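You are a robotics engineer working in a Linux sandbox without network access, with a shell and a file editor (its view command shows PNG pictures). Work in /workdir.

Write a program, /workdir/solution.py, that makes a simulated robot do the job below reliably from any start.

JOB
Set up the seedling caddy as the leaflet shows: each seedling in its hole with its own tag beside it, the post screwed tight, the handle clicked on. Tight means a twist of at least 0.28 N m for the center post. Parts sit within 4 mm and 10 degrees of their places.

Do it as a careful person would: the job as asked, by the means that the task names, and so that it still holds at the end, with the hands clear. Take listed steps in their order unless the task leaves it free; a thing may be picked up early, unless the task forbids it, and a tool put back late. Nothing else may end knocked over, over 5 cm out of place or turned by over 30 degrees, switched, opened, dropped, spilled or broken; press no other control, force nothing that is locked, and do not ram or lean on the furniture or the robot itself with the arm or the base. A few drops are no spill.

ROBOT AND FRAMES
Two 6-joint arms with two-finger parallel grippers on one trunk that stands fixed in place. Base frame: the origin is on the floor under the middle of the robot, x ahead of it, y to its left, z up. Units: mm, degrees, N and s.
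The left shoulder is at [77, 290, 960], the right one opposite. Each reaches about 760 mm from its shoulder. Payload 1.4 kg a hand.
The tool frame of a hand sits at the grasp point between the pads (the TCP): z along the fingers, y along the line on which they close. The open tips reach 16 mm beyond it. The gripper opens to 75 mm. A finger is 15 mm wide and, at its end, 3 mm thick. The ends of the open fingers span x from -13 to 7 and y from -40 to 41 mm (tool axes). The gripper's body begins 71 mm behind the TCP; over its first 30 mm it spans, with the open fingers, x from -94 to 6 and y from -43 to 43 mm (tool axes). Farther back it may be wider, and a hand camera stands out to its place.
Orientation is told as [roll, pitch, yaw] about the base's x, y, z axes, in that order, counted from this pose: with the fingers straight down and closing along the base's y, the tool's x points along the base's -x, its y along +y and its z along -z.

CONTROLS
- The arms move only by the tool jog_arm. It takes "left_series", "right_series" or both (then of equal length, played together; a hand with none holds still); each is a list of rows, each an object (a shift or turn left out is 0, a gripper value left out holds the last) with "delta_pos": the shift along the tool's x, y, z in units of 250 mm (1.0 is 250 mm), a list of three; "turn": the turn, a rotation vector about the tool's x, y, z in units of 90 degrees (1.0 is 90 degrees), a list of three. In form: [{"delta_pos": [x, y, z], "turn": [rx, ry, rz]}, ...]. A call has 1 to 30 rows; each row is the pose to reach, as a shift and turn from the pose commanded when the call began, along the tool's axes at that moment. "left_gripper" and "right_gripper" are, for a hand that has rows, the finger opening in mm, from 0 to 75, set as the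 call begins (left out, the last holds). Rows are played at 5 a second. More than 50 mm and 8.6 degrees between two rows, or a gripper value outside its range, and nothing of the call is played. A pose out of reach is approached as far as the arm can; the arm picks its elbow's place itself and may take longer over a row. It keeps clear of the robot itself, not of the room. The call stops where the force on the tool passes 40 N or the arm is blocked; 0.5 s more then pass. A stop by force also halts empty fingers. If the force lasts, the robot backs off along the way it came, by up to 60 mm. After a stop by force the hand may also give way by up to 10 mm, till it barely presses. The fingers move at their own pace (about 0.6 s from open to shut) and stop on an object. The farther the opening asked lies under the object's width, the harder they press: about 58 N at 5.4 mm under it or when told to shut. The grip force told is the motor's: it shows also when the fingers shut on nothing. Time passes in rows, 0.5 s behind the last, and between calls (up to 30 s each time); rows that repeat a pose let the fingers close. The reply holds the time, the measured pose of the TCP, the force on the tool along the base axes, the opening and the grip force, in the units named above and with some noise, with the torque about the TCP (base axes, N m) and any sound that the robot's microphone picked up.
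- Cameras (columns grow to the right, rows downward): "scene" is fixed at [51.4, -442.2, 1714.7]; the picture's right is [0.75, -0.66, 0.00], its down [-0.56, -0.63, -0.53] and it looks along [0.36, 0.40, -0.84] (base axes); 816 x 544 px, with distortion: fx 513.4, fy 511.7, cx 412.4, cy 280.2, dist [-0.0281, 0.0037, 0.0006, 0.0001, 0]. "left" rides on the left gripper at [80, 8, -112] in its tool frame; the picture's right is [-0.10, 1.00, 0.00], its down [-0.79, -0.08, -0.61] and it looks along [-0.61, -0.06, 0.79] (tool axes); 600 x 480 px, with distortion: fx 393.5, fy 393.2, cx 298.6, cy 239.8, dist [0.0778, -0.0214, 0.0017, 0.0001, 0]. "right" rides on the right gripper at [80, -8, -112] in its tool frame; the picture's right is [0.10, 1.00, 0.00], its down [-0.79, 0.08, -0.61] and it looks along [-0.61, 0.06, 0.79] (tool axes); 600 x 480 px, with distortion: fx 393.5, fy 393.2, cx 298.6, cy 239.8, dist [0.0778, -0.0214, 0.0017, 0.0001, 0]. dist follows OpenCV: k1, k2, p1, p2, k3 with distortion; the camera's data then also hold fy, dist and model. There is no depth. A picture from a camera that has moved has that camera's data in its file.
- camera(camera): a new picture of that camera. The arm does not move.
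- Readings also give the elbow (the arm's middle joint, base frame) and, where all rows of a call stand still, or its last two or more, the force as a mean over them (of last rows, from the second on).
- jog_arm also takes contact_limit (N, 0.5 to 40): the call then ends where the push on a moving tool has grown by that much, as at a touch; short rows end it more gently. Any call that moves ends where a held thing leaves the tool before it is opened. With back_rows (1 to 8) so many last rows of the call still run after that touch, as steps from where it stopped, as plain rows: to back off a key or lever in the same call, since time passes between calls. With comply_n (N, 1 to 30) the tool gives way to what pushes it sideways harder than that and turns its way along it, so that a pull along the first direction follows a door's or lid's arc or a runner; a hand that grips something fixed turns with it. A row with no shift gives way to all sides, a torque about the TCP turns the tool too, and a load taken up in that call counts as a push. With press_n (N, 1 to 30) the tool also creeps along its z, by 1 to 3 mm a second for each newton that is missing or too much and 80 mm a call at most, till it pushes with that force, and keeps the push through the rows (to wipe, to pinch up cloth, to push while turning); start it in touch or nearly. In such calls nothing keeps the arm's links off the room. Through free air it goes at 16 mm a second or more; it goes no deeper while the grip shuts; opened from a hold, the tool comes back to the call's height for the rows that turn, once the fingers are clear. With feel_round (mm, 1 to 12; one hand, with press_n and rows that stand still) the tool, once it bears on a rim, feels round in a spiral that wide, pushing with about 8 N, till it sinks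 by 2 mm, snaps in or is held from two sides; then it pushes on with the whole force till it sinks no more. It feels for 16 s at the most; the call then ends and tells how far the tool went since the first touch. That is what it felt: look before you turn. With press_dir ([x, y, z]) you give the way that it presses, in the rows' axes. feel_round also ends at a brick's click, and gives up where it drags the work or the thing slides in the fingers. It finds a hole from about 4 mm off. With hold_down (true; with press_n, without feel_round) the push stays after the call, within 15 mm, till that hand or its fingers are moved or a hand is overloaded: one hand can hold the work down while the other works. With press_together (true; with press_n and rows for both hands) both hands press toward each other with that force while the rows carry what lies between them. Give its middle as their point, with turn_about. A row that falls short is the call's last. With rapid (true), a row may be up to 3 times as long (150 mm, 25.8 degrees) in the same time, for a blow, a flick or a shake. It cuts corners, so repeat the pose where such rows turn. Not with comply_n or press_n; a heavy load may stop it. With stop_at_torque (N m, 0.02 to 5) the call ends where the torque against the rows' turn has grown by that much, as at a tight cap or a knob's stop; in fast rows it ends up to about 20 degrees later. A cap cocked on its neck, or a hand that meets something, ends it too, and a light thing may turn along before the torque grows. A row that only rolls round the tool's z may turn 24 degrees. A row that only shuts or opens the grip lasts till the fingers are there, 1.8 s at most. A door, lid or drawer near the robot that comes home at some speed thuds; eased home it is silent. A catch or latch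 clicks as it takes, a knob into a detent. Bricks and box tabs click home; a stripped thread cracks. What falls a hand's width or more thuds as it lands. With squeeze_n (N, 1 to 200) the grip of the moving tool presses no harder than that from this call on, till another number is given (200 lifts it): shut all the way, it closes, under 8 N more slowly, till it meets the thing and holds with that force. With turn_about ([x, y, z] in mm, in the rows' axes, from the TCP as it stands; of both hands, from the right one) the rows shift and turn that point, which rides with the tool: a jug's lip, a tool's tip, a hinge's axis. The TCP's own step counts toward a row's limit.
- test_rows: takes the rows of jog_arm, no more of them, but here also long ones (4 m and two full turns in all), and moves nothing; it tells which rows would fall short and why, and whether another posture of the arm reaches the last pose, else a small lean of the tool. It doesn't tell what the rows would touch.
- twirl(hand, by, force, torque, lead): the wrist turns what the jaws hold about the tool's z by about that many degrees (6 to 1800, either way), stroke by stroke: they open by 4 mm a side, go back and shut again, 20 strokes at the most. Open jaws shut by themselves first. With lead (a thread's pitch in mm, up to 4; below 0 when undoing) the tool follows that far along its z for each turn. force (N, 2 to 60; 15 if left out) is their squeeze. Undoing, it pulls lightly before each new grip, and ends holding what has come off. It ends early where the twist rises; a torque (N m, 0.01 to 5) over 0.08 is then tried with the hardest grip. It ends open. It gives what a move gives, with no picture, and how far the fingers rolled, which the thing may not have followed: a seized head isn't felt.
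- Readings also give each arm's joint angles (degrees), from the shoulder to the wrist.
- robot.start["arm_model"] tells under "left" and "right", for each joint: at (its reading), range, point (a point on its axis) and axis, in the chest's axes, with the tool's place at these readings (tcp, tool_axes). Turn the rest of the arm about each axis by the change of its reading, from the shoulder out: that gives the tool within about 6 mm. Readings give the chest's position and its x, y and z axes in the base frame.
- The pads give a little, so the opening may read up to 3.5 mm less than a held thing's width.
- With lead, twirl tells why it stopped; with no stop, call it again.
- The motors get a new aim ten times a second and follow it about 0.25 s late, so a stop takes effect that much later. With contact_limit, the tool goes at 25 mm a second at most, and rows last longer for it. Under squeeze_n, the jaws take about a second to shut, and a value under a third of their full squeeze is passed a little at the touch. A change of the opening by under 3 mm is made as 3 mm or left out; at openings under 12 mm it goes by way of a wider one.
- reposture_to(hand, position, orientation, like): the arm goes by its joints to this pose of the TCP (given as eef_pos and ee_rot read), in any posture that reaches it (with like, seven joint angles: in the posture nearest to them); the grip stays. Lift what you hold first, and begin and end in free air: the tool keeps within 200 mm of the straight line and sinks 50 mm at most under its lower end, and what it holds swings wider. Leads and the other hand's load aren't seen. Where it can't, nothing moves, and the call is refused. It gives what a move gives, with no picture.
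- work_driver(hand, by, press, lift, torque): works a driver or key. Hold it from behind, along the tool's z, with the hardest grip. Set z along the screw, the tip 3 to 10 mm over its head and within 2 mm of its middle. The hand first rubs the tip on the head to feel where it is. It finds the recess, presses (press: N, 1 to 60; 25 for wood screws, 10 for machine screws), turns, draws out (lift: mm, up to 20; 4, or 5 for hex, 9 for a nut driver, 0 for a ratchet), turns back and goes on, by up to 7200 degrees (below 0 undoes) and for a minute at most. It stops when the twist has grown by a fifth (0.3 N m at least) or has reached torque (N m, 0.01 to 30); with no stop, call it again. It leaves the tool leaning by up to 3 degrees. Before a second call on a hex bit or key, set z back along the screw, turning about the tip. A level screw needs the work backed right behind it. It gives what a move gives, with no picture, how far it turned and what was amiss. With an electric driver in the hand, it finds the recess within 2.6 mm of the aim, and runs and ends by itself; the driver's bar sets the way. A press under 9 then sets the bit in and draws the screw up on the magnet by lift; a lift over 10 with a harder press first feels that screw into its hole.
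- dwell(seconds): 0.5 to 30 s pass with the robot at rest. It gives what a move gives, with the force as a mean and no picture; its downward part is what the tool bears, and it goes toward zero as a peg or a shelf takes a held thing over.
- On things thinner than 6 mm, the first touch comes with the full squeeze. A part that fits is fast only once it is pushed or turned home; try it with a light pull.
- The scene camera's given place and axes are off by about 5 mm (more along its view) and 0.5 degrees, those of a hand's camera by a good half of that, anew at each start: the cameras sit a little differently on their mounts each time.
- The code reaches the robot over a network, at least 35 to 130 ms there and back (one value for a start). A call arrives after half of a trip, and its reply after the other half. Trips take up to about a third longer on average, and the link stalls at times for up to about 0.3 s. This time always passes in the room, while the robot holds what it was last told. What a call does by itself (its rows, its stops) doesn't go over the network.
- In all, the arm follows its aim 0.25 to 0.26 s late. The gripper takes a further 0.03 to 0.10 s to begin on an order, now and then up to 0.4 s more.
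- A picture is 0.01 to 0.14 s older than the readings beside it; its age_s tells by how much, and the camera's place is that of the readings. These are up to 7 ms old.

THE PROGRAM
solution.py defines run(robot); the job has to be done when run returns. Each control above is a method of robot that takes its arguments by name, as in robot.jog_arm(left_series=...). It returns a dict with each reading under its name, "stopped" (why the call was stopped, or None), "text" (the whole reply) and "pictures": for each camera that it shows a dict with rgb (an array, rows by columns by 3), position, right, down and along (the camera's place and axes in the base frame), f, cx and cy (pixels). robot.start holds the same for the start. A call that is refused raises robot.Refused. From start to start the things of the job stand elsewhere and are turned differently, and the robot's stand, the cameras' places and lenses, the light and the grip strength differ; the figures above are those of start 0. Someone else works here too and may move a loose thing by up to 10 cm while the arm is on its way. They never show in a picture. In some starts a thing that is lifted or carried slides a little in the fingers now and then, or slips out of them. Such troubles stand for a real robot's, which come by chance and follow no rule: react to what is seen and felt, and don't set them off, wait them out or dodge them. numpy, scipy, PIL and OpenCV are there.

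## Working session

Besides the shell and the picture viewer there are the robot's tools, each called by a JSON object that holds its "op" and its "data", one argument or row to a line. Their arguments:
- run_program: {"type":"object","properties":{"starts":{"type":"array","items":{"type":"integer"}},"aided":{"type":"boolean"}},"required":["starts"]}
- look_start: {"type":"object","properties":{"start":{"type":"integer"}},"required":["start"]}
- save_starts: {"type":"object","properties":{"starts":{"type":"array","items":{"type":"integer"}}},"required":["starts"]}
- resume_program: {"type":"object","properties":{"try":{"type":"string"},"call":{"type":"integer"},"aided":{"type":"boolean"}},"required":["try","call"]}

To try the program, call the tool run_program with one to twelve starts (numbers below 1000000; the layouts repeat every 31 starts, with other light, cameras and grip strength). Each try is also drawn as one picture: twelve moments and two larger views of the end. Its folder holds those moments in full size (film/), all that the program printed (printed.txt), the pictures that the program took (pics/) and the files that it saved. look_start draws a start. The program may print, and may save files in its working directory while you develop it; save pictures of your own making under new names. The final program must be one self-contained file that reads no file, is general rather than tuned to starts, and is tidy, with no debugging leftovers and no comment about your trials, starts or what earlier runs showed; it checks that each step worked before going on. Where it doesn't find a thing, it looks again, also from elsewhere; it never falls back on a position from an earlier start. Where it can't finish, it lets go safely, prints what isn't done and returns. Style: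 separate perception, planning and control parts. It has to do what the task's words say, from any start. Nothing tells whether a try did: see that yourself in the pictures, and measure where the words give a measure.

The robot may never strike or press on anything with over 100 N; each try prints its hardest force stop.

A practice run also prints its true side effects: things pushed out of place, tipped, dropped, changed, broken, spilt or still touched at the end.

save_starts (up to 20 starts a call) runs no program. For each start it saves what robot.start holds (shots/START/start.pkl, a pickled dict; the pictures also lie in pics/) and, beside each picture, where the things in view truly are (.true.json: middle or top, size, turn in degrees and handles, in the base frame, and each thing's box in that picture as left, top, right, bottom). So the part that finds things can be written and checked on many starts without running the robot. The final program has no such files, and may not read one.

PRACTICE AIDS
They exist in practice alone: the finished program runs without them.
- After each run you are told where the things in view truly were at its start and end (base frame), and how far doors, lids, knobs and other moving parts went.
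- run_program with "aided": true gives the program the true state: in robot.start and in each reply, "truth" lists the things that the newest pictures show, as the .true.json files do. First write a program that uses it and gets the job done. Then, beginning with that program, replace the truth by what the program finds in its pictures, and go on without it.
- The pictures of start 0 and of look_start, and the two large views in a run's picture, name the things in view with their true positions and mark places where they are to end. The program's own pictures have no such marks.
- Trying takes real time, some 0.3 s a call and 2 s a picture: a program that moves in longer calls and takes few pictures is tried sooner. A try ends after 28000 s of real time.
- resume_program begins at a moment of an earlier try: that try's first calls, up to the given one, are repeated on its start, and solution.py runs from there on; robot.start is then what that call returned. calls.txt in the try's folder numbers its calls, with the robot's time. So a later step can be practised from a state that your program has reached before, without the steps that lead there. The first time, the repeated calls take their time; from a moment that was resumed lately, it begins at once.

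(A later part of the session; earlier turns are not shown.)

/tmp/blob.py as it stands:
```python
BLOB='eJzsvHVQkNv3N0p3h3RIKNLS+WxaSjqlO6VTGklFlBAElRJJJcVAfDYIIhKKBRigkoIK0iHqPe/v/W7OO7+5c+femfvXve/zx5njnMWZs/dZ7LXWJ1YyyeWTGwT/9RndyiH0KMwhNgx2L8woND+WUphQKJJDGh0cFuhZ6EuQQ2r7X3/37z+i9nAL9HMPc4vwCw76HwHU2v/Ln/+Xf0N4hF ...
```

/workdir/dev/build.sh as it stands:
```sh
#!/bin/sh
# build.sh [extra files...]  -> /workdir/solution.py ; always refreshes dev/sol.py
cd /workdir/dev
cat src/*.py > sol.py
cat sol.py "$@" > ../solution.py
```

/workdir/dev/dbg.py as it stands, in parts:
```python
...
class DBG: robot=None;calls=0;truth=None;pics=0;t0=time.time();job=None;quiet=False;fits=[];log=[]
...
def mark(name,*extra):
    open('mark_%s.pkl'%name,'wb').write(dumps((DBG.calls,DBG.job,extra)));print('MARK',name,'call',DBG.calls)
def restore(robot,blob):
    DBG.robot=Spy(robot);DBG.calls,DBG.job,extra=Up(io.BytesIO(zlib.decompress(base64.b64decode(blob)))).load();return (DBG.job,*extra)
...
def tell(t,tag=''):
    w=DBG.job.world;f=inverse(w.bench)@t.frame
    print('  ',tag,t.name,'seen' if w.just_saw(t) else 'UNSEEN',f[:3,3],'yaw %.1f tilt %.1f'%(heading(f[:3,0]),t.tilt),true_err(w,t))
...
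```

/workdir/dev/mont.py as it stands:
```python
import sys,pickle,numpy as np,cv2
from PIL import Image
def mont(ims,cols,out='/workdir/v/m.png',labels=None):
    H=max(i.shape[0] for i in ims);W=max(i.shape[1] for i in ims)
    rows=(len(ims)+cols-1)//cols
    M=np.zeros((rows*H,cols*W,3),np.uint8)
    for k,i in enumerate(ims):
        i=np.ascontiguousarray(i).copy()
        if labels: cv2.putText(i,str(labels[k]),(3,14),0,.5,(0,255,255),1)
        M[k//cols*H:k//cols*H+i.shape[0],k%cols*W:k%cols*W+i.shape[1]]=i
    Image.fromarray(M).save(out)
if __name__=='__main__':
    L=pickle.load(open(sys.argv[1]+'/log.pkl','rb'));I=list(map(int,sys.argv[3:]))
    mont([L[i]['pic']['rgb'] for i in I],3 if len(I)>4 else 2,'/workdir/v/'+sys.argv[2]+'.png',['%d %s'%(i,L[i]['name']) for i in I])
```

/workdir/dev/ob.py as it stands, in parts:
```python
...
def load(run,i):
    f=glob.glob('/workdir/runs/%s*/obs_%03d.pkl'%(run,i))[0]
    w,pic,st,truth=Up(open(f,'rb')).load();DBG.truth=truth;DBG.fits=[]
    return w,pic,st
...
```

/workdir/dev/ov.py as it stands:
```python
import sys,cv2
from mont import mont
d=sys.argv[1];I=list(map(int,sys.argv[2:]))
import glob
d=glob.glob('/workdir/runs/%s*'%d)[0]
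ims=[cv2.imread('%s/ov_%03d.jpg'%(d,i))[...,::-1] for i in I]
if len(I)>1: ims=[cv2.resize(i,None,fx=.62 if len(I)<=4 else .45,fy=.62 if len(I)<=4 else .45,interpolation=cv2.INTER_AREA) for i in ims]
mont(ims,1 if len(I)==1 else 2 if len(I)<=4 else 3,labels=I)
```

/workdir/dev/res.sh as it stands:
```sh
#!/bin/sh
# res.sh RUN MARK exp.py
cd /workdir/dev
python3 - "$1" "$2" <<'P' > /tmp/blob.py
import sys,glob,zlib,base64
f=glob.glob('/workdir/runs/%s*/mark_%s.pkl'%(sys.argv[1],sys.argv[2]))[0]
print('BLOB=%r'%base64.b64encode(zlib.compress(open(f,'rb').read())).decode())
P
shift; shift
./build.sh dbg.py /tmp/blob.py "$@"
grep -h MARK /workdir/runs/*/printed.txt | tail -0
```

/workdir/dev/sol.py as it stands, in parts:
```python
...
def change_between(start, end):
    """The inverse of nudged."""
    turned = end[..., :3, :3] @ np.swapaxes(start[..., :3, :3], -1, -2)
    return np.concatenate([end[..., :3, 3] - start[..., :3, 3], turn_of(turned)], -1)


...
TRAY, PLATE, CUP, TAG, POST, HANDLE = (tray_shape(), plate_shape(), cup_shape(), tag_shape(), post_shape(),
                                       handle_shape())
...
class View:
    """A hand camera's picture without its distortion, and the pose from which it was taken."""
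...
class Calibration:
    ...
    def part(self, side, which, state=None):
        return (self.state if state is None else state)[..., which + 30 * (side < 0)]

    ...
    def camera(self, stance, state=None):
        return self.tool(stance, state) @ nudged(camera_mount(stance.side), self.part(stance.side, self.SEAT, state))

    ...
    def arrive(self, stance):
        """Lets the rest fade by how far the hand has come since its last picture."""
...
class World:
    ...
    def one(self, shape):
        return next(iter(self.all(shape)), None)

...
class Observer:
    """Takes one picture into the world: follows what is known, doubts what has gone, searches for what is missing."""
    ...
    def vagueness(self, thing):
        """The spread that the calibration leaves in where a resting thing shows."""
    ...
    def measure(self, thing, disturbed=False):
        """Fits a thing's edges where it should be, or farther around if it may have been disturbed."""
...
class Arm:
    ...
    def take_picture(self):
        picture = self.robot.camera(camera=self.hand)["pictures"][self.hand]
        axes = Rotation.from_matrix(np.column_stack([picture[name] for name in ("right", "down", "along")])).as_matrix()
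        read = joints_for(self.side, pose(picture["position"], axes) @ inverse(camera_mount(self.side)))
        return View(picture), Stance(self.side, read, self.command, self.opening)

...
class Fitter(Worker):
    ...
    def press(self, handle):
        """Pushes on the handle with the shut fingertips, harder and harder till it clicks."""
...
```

View /workdir/v/m.png

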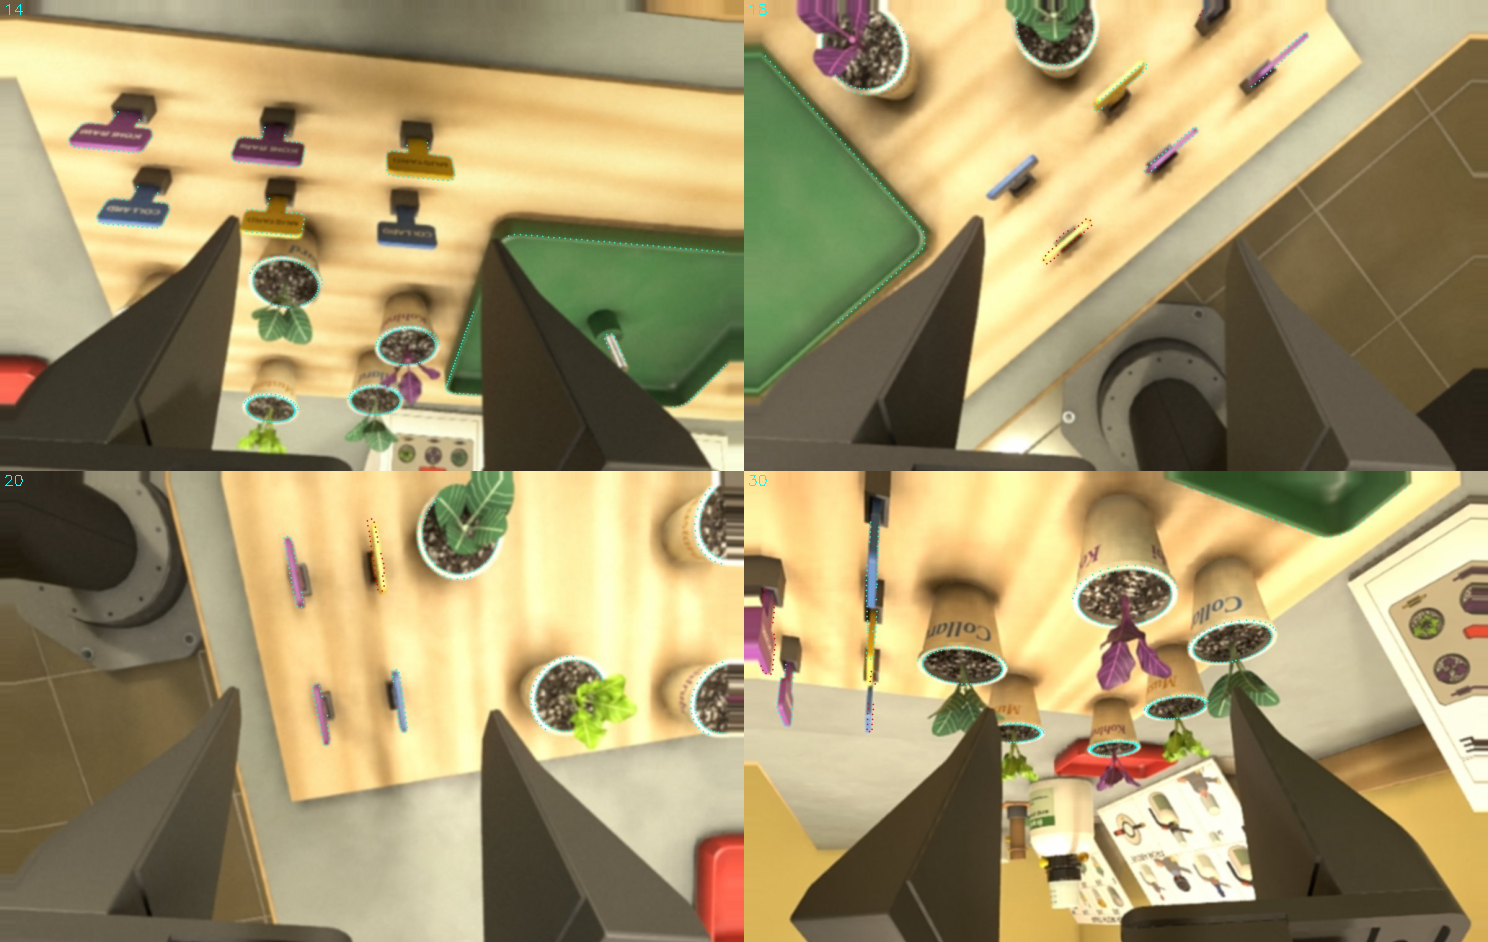

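```bash
cd /workdir/dev && cat > t15.py <<'E'
from ob import *
import sys
for run,I in (('026_start2',[33,34,37,38,39,40,41,48]),('026_start4',[19,23,24,25])):
  for i in I:
    w,pic,st=load(run,i);v=View(pic);o=Observer(w,v,st)
    w.calibration.arrive(st);v.frame=w.calibration.camera(st)
    p=w.one(PLATE)
    print(run,i,'read',st.read,'lag',st.read-st.command)
    if not p.held:
        S=o.vagueness(p);print('    expected sd',np.sqrt(np.diag(S)))
        f=o.measure(p,True);print('    wide',f.agreed,f.seen,change_between(p.frame,f.frame))
    c=w.calibration
    print('    off',c.part(1,c.OFFSET),'sag',c.part(1,c.SAG),'\n    sh',c.part(1,c.SHOULDER),'seat',c.part(1,c.SEAT))
print(np.sqrt(np.diag(c.spread))[:30].reshape(5,6))
E
python3 t15.py
```

```text
026_start2 33 read [ 25.33  61.5   41.97  58.14 101.04  31.81] lag [-0.14 -0.04  1.02  0.12 -0.52 -0.19]
    off [ 0.15 -0.12  0.53  2.73 -0.37  1.71] sag [0.   1.55 0.16 4.04 7.09 0.  ] 
    sh [ 8.12 -0.15 -1.92 -0.22 -0.8  -0.  ] seat [ 1.43  0.59 -7.55  0.03 -0.15 -0.17]
026_start2 34 read [ 26.52  55.1   53.52  51.95 101.72  33.27] lag [-0.23  1.28 -0.21 -0.4  -0.33 -0.29]
    expected sd [8.44 6.02 1.6  2.   2.   3.06]
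    wide 297 327 [ 0.35 -0.16  1.11 -0.06 -0.07 -0.03]
    off [ 0.15 -0.12  0.53  2.73 -0.37  1.71] sag [0.   1.55 0.16 4.04 7.09 0.  ] 
    sh [ 8.12 -0.15 -1.92 -0.22 -0.8  -0.  ] seat [ 1.43  0.59 -7.55  0.03 -0.15 -0.17]
026_start2 37 read [ 42.12  58.24  52.    62.91 139.43 -95.81] lag [-0.17 -1.26  0.81  0.27 -0.81  0.13]
    expected sd [0.97 1.68 0.59 0.15 0.14 0.36]
    wide 308 385 [ 2.72 -0.43  1.23 -0.29  0.07 -0.14]
    off [ 0.29 -0.11  0.44  2.81 -0.38  1.71] sag [0.   1.54 0.16 4.05 7.1  0.  ] 
    sh [10.92  0.05 -2.35 -0.22 -0.8  -0.  ] seat [ 1.43  0.59 -7.55  0.03 -0.15 -0.17]
026_start2 38 read [ 46.4   60.14  46.44  70.73 139.99 -90.56] lag [-0.4  -1.34  1.16 -0.72 -0.27 -0.33]
    expected sd [0.71 0.71 0.35 0.12 0.12 0.32]
    wide 333 426 [-0.87 -0.57  0.12 -0.11  0.14 -0.  ]
    off [ 0.24  0.06 -0.02  3.17 -0.44  1.69] sag [0.   1.55 0.18 3.97 6.95 0.  ] 
    sh [ 8.82  0.12 -3.69 -0.17 -0.88 -0.  ] seat [ 1.42  0.56 -7.58  0.03 -0.15 -0.18]
026_start2 39 read [ 39.94  69.68  22.27  80.75 140.32  85.43] lag [ 0.14 -0.69  3.84 -7.98 -0.13 -0.56]
    expected sd [0.46 0.44 0.37 0.12 0.12 0.12]
    wide 199 208 [ 4.61 -3.1   2.06  0.11  0.26  0.05]
    off [ 0.24  0.1  -0.02  3.15 -0.44  1.7 ] sag [0.   1.54 0.18 3.96 6.91 0.  ] 
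    sh [ 8.81  0.1  -3.66 -0.17 -0.91 -0.  ] seat [ 1.41  0.57 -7.58  0.03 -0.15 -0.17]
026_start2 40 read [ 35.87  67.15  25.07  76.05 139.76  78.88] lag [ 0.08 -1.99  2.62 -2.63 -0.59 -0.35]
    expected sd [1.55 1.55 0.34 0.11 0.11 0.77]
    wide 5 83 [-2.85 -1.26 -0.61  2.27  1.92 -3.32]
    off [ 0.23  0.25 -0.11  3.15 -0.45  1.69] sag [0.   1.56 0.14 3.73 6.81 0.  ] 
    sh [ 8.44  0.16 -3.85 -0.18 -0.98 -0.  ] seat [ 1.49  0.61 -7.68  0.04 -0.13 -0.17]
026_start2 41 read [ 36.07  65.8   20.05  79.14 129.16  73.06] lag [ 0.39  0.31  1.29 -7.78  0.31  0.35]
    expected sd [2.55 2.54 0.39 0.12 0.12 1.26]
    wide 187 193 [12.28  5.78  1.81  0.15  0.26 -3.18]
    off [ 0.23  0.25 -0.11  3.15 -0.45  1.69] sag [0.   1.56 0.14 3.73 6.81 0.  ] 
    sh [ 8.44  0.16 -3.85 -0.18 -0.98 -0.  ] seat [ 1.49  0.61 -7.68  0.04 -0.13 -0.17]
026_start2 48 read [ 38.26  58.98  35.99  72.97 138.57  73.84] lag [ 0.29  1.22  1.65  0.98 -1.36 -0.46]
    expected sd [5.16 5.16 0.46 0.13 0.13 2.57]
    wide 60 124 [-5.73 -5.28  4.28  2.3   4.11  3.79]
    off [ 0.23  0.25 -0.19  3.21 -0.47  1.69] sag [0.   1.62 0.13 3.65 6.64 0.  ] 
    sh [ 8.28  0.11 -4.28 -0.18 -1.   -0.  ] seat [ 1.5   0.62 -7.66  0.04 -0.13 -0.17]
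026_start4 19 read [27.92 47.15 68.39 65.61 87.12 26.25] lag [-0.08  1.48 -0.07 -0.25  0.04 -0.03]
    expected sd [8.44 5.02 1.61 2.   2.   3.06]
    wide 62 304 [13.25 -4.34  1.17  3.45  0.    0.12]
    off [ 0.27 -0.15  0.63 -0.95  2.19  2.14] sag [0.   1.28 0.29 4.69 6.4  0.  ] 
    sh [-4.22 -0.56 -1.86 -0.05 -1.04 -0.  ] seat [-2.76  0.28  2.22  0.12  0.09  0.13]
026_start4 23 read [ 46.65   0.24 130.4    6.22 124.05  30.63] lag [-0.42  0.78 -0.65 -0.62 -0.51 -0.59]
    expected sd [1.41 1.05 0.59 0.16 0.14 0.5 ]
    wide 59 60 [ 2.23  0.13 -0.08 -0.11  0.35 -0.48]
    off [ 0.36 -0.15  0.62 -0.95  2.2   2.15] sag [0.   1.29 0.27 4.55 6.39 0.  ] 
    sh [-2.94 -1.08 -1.86 -0.06 -1.05 -0.  ] seat [-2.77  0.29  2.23  0.12  0.1   0.14]
026_start4 24 read [25.06 36.23 64.3  79.68 87.86 70.89] lag [ 0.1  -1.33  0.61  0.18  0.39 -0.18]
    expected sd [0.99 0.87 0.5  0.14 0.14 0.29]
    wide 301 314 [ 0.02 -0.31  0.25  0.05 -0.13 -0.02]
    off [ 0.27 -0.15  0.67 -1.    2.2   2.17] sag [0.   1.27 0.27 4.5  6.4  0.  ] 
    sh [-4.01 -1.54 -1.63 -0.07 -1.04 -0.  ] seat [-2.78  0.29  2.23  0.12  0.1   0.14]
026_start4 25 read [25.   37.08 74.65 68.63 87.56 71.04] lag [ 0.16  0.97 -0.31  0.24  0.   -0.54]
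    expected sd [1.56 1.55 0.36 0.12 0.12 0.76]
    wide 283 326 [ 0.64 -0.44  0.31 -0.05 -0.17 -0.01]
    off [ 0.27 -0.13  0.59 -0.93  2.2   2.17] sag [0.   1.3  0.25 4.36 6.43 0.  ] 
    sh [-4.   -1.33 -1.85 -0.07 -1.04 -0.  ] seat [-2.8   0.3   2.24  0.12  0.11  0.14]
[[0.28 0.19 0.26 0.26 0.05 0.12]
 [0.01 0.23 0.2  0.51 0.88 0.01]
 [1.55 1.88 1.27 0.07 0.1  0.01]
 [0.13 0.25 0.17 0.04 0.04 0.1 ]
 [0.35 0.35 0.32 0.08 0.08 0.08]]
```

```bash
cd /workdir/dev && cat > e2.py <<'E'
def run(robot):
    j,=restore(robot,BLOB);w=j.world
    t=w.one(HANDLE)
    _lean=Arm.lean
    def lean(s,c):
        _lean(s,c);print('        TEXT',[l for l in s.reply['text'].split('\n') if not l.startswith(('left','right','chest'))])
    Arm.lean=lean
    print(j.press(t));tell(t);tell(w.one(POST));tell(w.one(PLATE))
    print(j.arm.reply['text']);print(list(DBG.last))
    mark('pressed')
E
./res.sh 026_start4 handle e2.py; tail -5 ../runs/026_start4/calls.txt | cut -c1-200
```

```text
205 462.6 s jog_arm
206 463.6 s jog_arm
207 465.3 s jog_arm
208 467.9 s jog_arm
209 468.0 s camera
```

{"op": "resume_program", "data": {
  "try": "026_start4",
  "call": 209,
  "aided": true
}}

```text
start 4: the program ran to its end; ended at 505 s after 17 calls; force stops 0; side effects: none; picture: runs/027_start4/film.png
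truly, at the start (base frame, mm): cup plate middle [488.0, 419.0, 764.0], turned 6.0 degrees; collard seedling middle [499.0, -111.0, 794.0], turned -100.0 degrees; collard tag middle [309.0, -280.0, 778.0], turned -90.0 degrees; kohlrabi seedling middle [382.0, -105.0, 794.0], turned -21.0 degrees; kohlrabi tag middle [259.0, -280.0, 778.0], turned -90.0 degrees; mustard seedling middle [499.0, -195.0, 795.0], turned -88.0 degrees; mustard tag middle [259.0, -110.0, 778.0], turned -90.0 degrees; mustard seedling middle [419.0, -290.0, 795.0], turned 4.0 degrees; mustard tag middle [309.0, -195.0, 778.0], turned -90.0 degrees; collard seedling middle [368.0, -200.0, 794.0], turned 48.0 degrees; collard tag middle [309.0, -110.0, 778.0], turned -90.0 degrees; kohlrabi seedling middle [532.0, -335.0, 794.0], turned -149.0 degrees; kohlrabi tag middle [259.0, -195.0, 778.0], turned -90.0 degrees; center post middle [277.0, 354.0, 762.0], turned 149.0 degrees; carry handle middle [255.0, 457.0, 761.0], turned 141.0 degrees; caddy board middle [394.0, 80.0, 754.0], turned -90.0 degrees
truly, at the end (base frame, mm): cup plate middle [413.0, 79.0, 783.0], turned -88.0 degrees; collard seedling middle [499.0, -111.0, 794.0], turned -100.0 degrees; collard tag middle [309.0, -280.0, 778.0], turned -90.0 degrees; kohlrabi seedling middle [382.0, -105.0, 794.0], turned -21.0 degrees; mustard seedling middle [499.0, -195.0, 795.0], turned -88.0 degrees; mustard tag middle [259.0, -110.0, 778.0], turned -90.0 degrees; mustard seedling middle [419.0, -290.0, 795.0], turned 4.0 degrees; mustard tag middle [309.0, -195.0, 778.0], turned -90.0 degrees; collard seedling middle [368.0, -200.0, 794.0], turned 48.0 degrees; collard tag middle [309.0, -110.0, 778.0], turned -90.0 degrees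; kohlrabi seedling middle [532.0, -335.0, 794.0], turned -149.0 degrees; kohlrabi tag middle [259.0, -195.0, 778.0], turned -90.0 degrees; center post middle [412.0, 79.0, 851.0], turned -180.0 degrees; carry handle middle [412.0, 79.0, 911.0], turned 90.0 degrees; green drip tray middle [412.0, 79.0, 780.0], turned -88.0 degrees; caddy board middle [394.0, 80.0, 754.0], turned -90.0 degrees
 pic 39 c213 L 0.3s 16 SeSePlPoHaSeSeSeSe | pl:131/132 
        TEXT ['clock: 494.4']
     push 12 [-2.74  0.18 -0.87  0.47  0.11 -0.43] [1.1, -0.6, 14.6]
   ! 220 None {'heard': 'snap'}
        TEXT ['clock: 495.8', 'heard: snap']
     push 20 [-2.53  0.62 -2.43  0.55  0.33 -0.3 ] [-1.3, 0.8, 21.1]
        TEXT ['clock: 496.9']
     push 27 [-4.2   1.34 -7.41  1.04  0.93 -0.4 ] [-1.7, 1.5, 25.0]
        TEXT ['clock: 498.1']
     push 34 [-3.65  1.87 -8.25  1.15  0.93 -0.37] [-2.7, 0.1, 32.6]
        TEXT ['clock: 500.7']
 pic 40 c226 L 0.3s 16 SeSePlPoHaSeSeSeSe | pl:118/119 po:26/42 po:30/43 
False
    handle seen [ -0.88  -1.64 141.8 ] yaw 180.0 tilt 1.1 
    post seen [-0.32 -2.37 47.07] yaw 178.2 tilt 0.7 
    plate seen [-1.19 -1.17 29.95] yaw 1.9 tilt 0.1 
clock: 504.9
left_eef_pos: [411.5, 82.9, 981.4]
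left_ee_rot: [-2.0, -13.9, -31.9]
left_contact_force: [1.0, -0.8, 0.1]
left_mean force: [-0.04, -0.47, 0.37]
left_torque: [0.02, 0.04, -0.02]
left_grip_width: 40.0
left_finger_force: 0.1
left_joint angles: [30.9, 29.1, 0.0, 66.8, 70.2, 87.8, -0.9]
left_elbow: [186.9, 224.1, 1191.0]
right_eef_pos: [258.9, -474.8, 997.7]
right_ee_rot: [0.1, -9.4, -39.9]
right_contact_force: [0.2, 0.0, 0.3]
right_mean force: [-0.1, -0.09, -0.12]
right_torque: [-0.01, -0.01, -0.03]
right_grip_width: 75.1
right_finger_force: 0.0
right_joint angles: [-41.3, -0.6, 0.0, 100.3, 70.9, 89.7, -1.4]
right_elbow: [73.0, -310.9, 1223.9]
left joints allow a turn about the tool's z of: [120.0, -120.0]
chest position: [-0.1, -0.1, 959.9]
chest axes: [[1.0, 0.0, 0.0], [0.0, 1.0, 0.0], [0.0, 0.0, 1.0]]
['stopped', 'text', 'taken', 'truth', 'pictures']
MARK pressed call 226
```

```bash
cd /workdir && ls runs/027_start4 runs/027_start4/film; python3 - <<'E'
import sys;sys.path.insert(0,'dev')
import cv2,glob
from mont import mont
fs=sorted(glob.glob('runs/027_start4/film/*'))
print(fs)
E
python3 dev/ov.py 027_start4 39 40
```

```text
runs/027_start4:
calls.txt
film
film.png
mark_pressed.pkl
obs_039.pkl
obs_040.pkl
ov_039.jpg
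ov_040.jpg
pics
printed.txt
solution.py

runs/027_start4/film:
00_0s.png
01_29s.png
02_54s.png
03_84s.png
04_105s.png
05_136s.png
06_161s.png
07_208s.png
08_265s.png
09_331s.png
10_413s.png
11_505s.png
['runs/027_start4/film/00_0s.png', 'runs/027_start4/film/01_29s.png', 'runs/027_start4/film/02_54s.png', 'runs/027_start4/film/03_84s.png', 'runs/027_start4/film/04_105s.png', 'runs/027_start4/film/05_136s.png', 'runs/027_start4/film/06_161s.png', 'runs/027_start4/film/07_208s.png', 'runs/027_start4/film/08_265s.png', 'runs/027_start4/film/09_331s.png', 'runs/027_start4/film/10_413s.png', 'runs/027_start4/film/11_505s.png']
```

View /workdir/v/m.png

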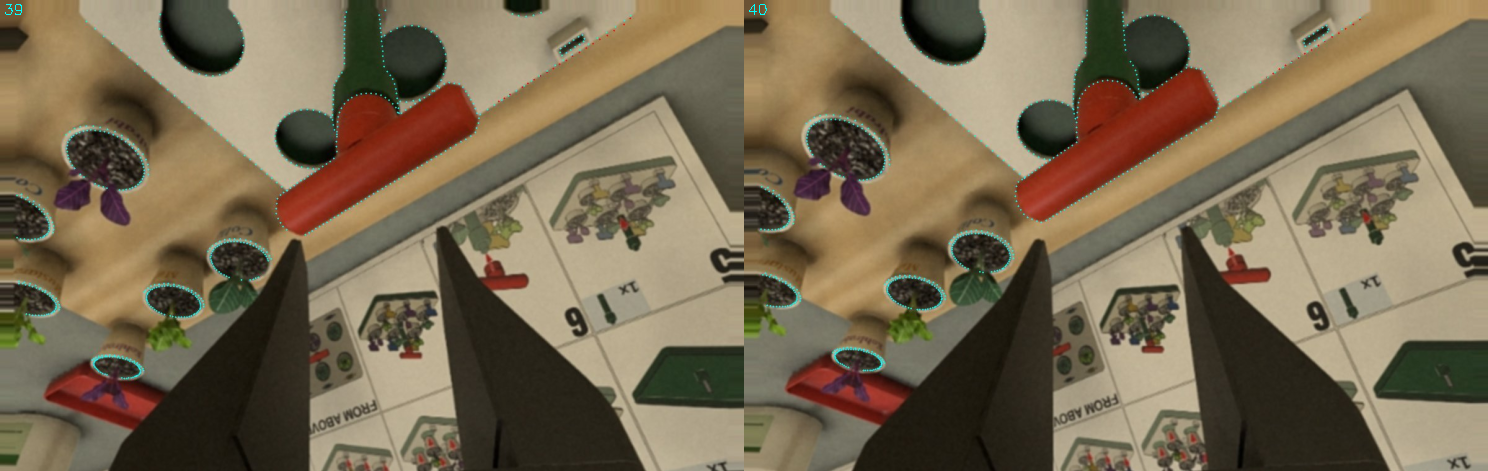

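```bash
cd /workdir/dev && cat > e2.py <<'E'
def run(robot):
    j,=restore(robot,BLOB);w=j.world
    t=w.one(HANDLE)
    _lean=Arm.lean
    n=[0]
    def lean(s,c):
        _lean(s,c);print('        open',s.opening,s.read-s.command)
        v,st=s.take_picture();n[0]+=1
        cv2.imwrite('push_%d.jpg'%n[0],cv2.resize(np.clip(v.rgb[120:340,200:420,::-1]*1.5,0,255),None,fx=2,fy=2))
    Arm.lean=lean
    print(j.press(t));tell(t);tell(w.one(POST));tell(w.one(PLATE))
E
./res.sh 026_start4 handle e2.py
```

```text
(no output)
```

{"op": "resume_program", "data": {
  "try": "026_start4",
  "call": 209,
  "aided": true
}}

```text
start 4: the program ran to its end; ended at 506 s after 22 calls; force stops 0; side effects: none; picture: runs/028_start4/film.png
truly, at the start (base frame, mm): cup plate middle [488.0, 419.0, 764.0], turned 6.0 degrees; collard seedling middle [499.0, -111.0, 794.0], turned -100.0 degrees; collard tag middle [309.0, -280.0, 778.0], turned -90.0 degrees; kohlrabi seedling middle [382.0, -105.0, 794.0], turned -21.0 degrees; kohlrabi tag middle [259.0, -280.0, 778.0], turned -90.0 degrees; mustard seedling middle [499.0, -195.0, 795.0], turned -88.0 degrees; mustard tag middle [259.0, -110.0, 778.0], turned -90.0 degrees; mustard seedling middle [419.0, -290.0, 795.0], turned 4.0 degrees; mustard tag middle [309.0, -195.0, 778.0], turned -90.0 degrees; collard seedling middle [368.0, -200.0, 794.0], turned 48.0 degrees; collard tag middle [309.0, -110.0, 778.0], turned -90.0 degrees; kohlrabi seedling middle [532.0, -335.0, 794.0], turned -149.0 degrees; kohlrabi tag middle [259.0, -195.0, 778.0], turned -90.0 degrees; center post middle [277.0, 354.0, 762.0], turned 149.0 degrees; carry handle middle [255.0, 457.0, 761.0], turned 141.0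 degrees; caddy board middle [394.0, 80.0, 754.0], turned -90.0 degrees
truly, at the end (base frame, mm): cup plate middle [413.0, 79.0, 783.0], turned -88.0 degrees; collard seedling middle [499.0, -111.0, 794.0], turned -100.0 degrees; collard tag middle [309.0, -280.0, 778.0], turned -90.0 degrees; kohlrabi seedling middle [382.0, -105.0, 794.0], turned -21.0 degrees; mustard seedling middle [499.0, -195.0, 795.0], turned -88.0 degrees; mustard tag middle [259.0, -110.0, 778.0], turned -90.0 degrees; mustard seedling middle [419.0, -290.0, 795.0], turned 4.0 degrees; mustard tag middle [309.0, -195.0, 778.0], turned -90.0 degrees; collard seedling middle [368.0, -200.0, 794.0], turned 48.0 degrees; collard tag middle [309.0, -110.0, 778.0], turned -90.0 degrees; kohlrabi seedling middle [532.0, -335.0, 794.0], turned -149.0 degrees; kohlrabi tag middle [259.0, -195.0, 778.0], turned -90.0 degrees; center post middle [412.0, 79.0, 851.0], turned -180.0 degrees; carry handle middle [412.0, 79.0, 911.0], turned 90.0 degrees; green drip tray middle [412.0, 79.0, 780.0], turned -88.0 degrees; caddy board middle [394.0, 80.0, 754.0], turned -90.0 degrees
 pic 39 c213 L 0.3s 16 SeSePlPoHaSeSeSeSe | pl:129/131 po:28/44 po:28/44 
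        open 0.0 [ 0.13 -3.4  -2.5   0.32 -0.04 -0.08]
[ WARN:0@25.210] global loadsave.cpp:1063 imwrite_ Unsupported depth image for selected encoder is fallbacked to CV_8U.
     push 12 [-3.53  0.85 -1.4   0.6   0.61 -0.34] [0.1, -1.1, 15.3]
   ! 221 None {'heard': 'snap'}
        open 0.0 [ 0.17 -5.79 -3.57 -0.52 -0.21 -0.1 ]
     push 20 [-3.62  0.3  -2.61  0.5   0.52 -0.47] [-3.3, 1.9, 19.9]
        open 0.0 [ 0.17 -7.2  -4.83 -0.73 -0.32 -0.07]
     push 27 [-4.82  1.04 -7.29  0.97  1.26 -0.47] [-2.9, 0.4, 25.1]
        open 0.0 [ 0.17 -9.19 -5.99 -1.25 -0.34 -0.04]
     push 34 [-4.72  1.4  -8.13  1.08  1.25 -0.43] [-2.8, 1.0, 31.7]
        open 0.0 [ 0.09 -1.05 -0.46  0.02 -0.23 -0.01]
 pic 40 c231 L 0.3s 16 SeSePlHaSeSeSeSe | pl:115/116 po:19/42 po:19/42 
False
    handle seen [ -0.62  -2.07 140.89] yaw 179.6 tilt 1.1 true [ -2.  -1. 161.] yaw 90.0 tilt 0 err [ 1.11 -0.82 -1.64]
    post UNSEEN [-0.88 -1.55 47.51] yaw 178.4 tilt 0.5 true [ -2.  -1. 101.] yaw -180.0 tilt 0 err [ 0.76 -0.3  -0.49]
    plate seen [-1.33 -0.89 29.96] yaw 1.8 tilt 0.1 true [-1. -1. 33.] yaw -88.0 tilt 0 err [-0.33  0.11  0.46]
```

```bash
cd /workdir/dev && python3 -c "
import cv2,glob
from mont import mont
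mont([cv2.imread(f)[...,::-1] for f in sorted(glob.glob('../runs/028*/push_*.jpg'))],3)"
```

```text
(no output)
```

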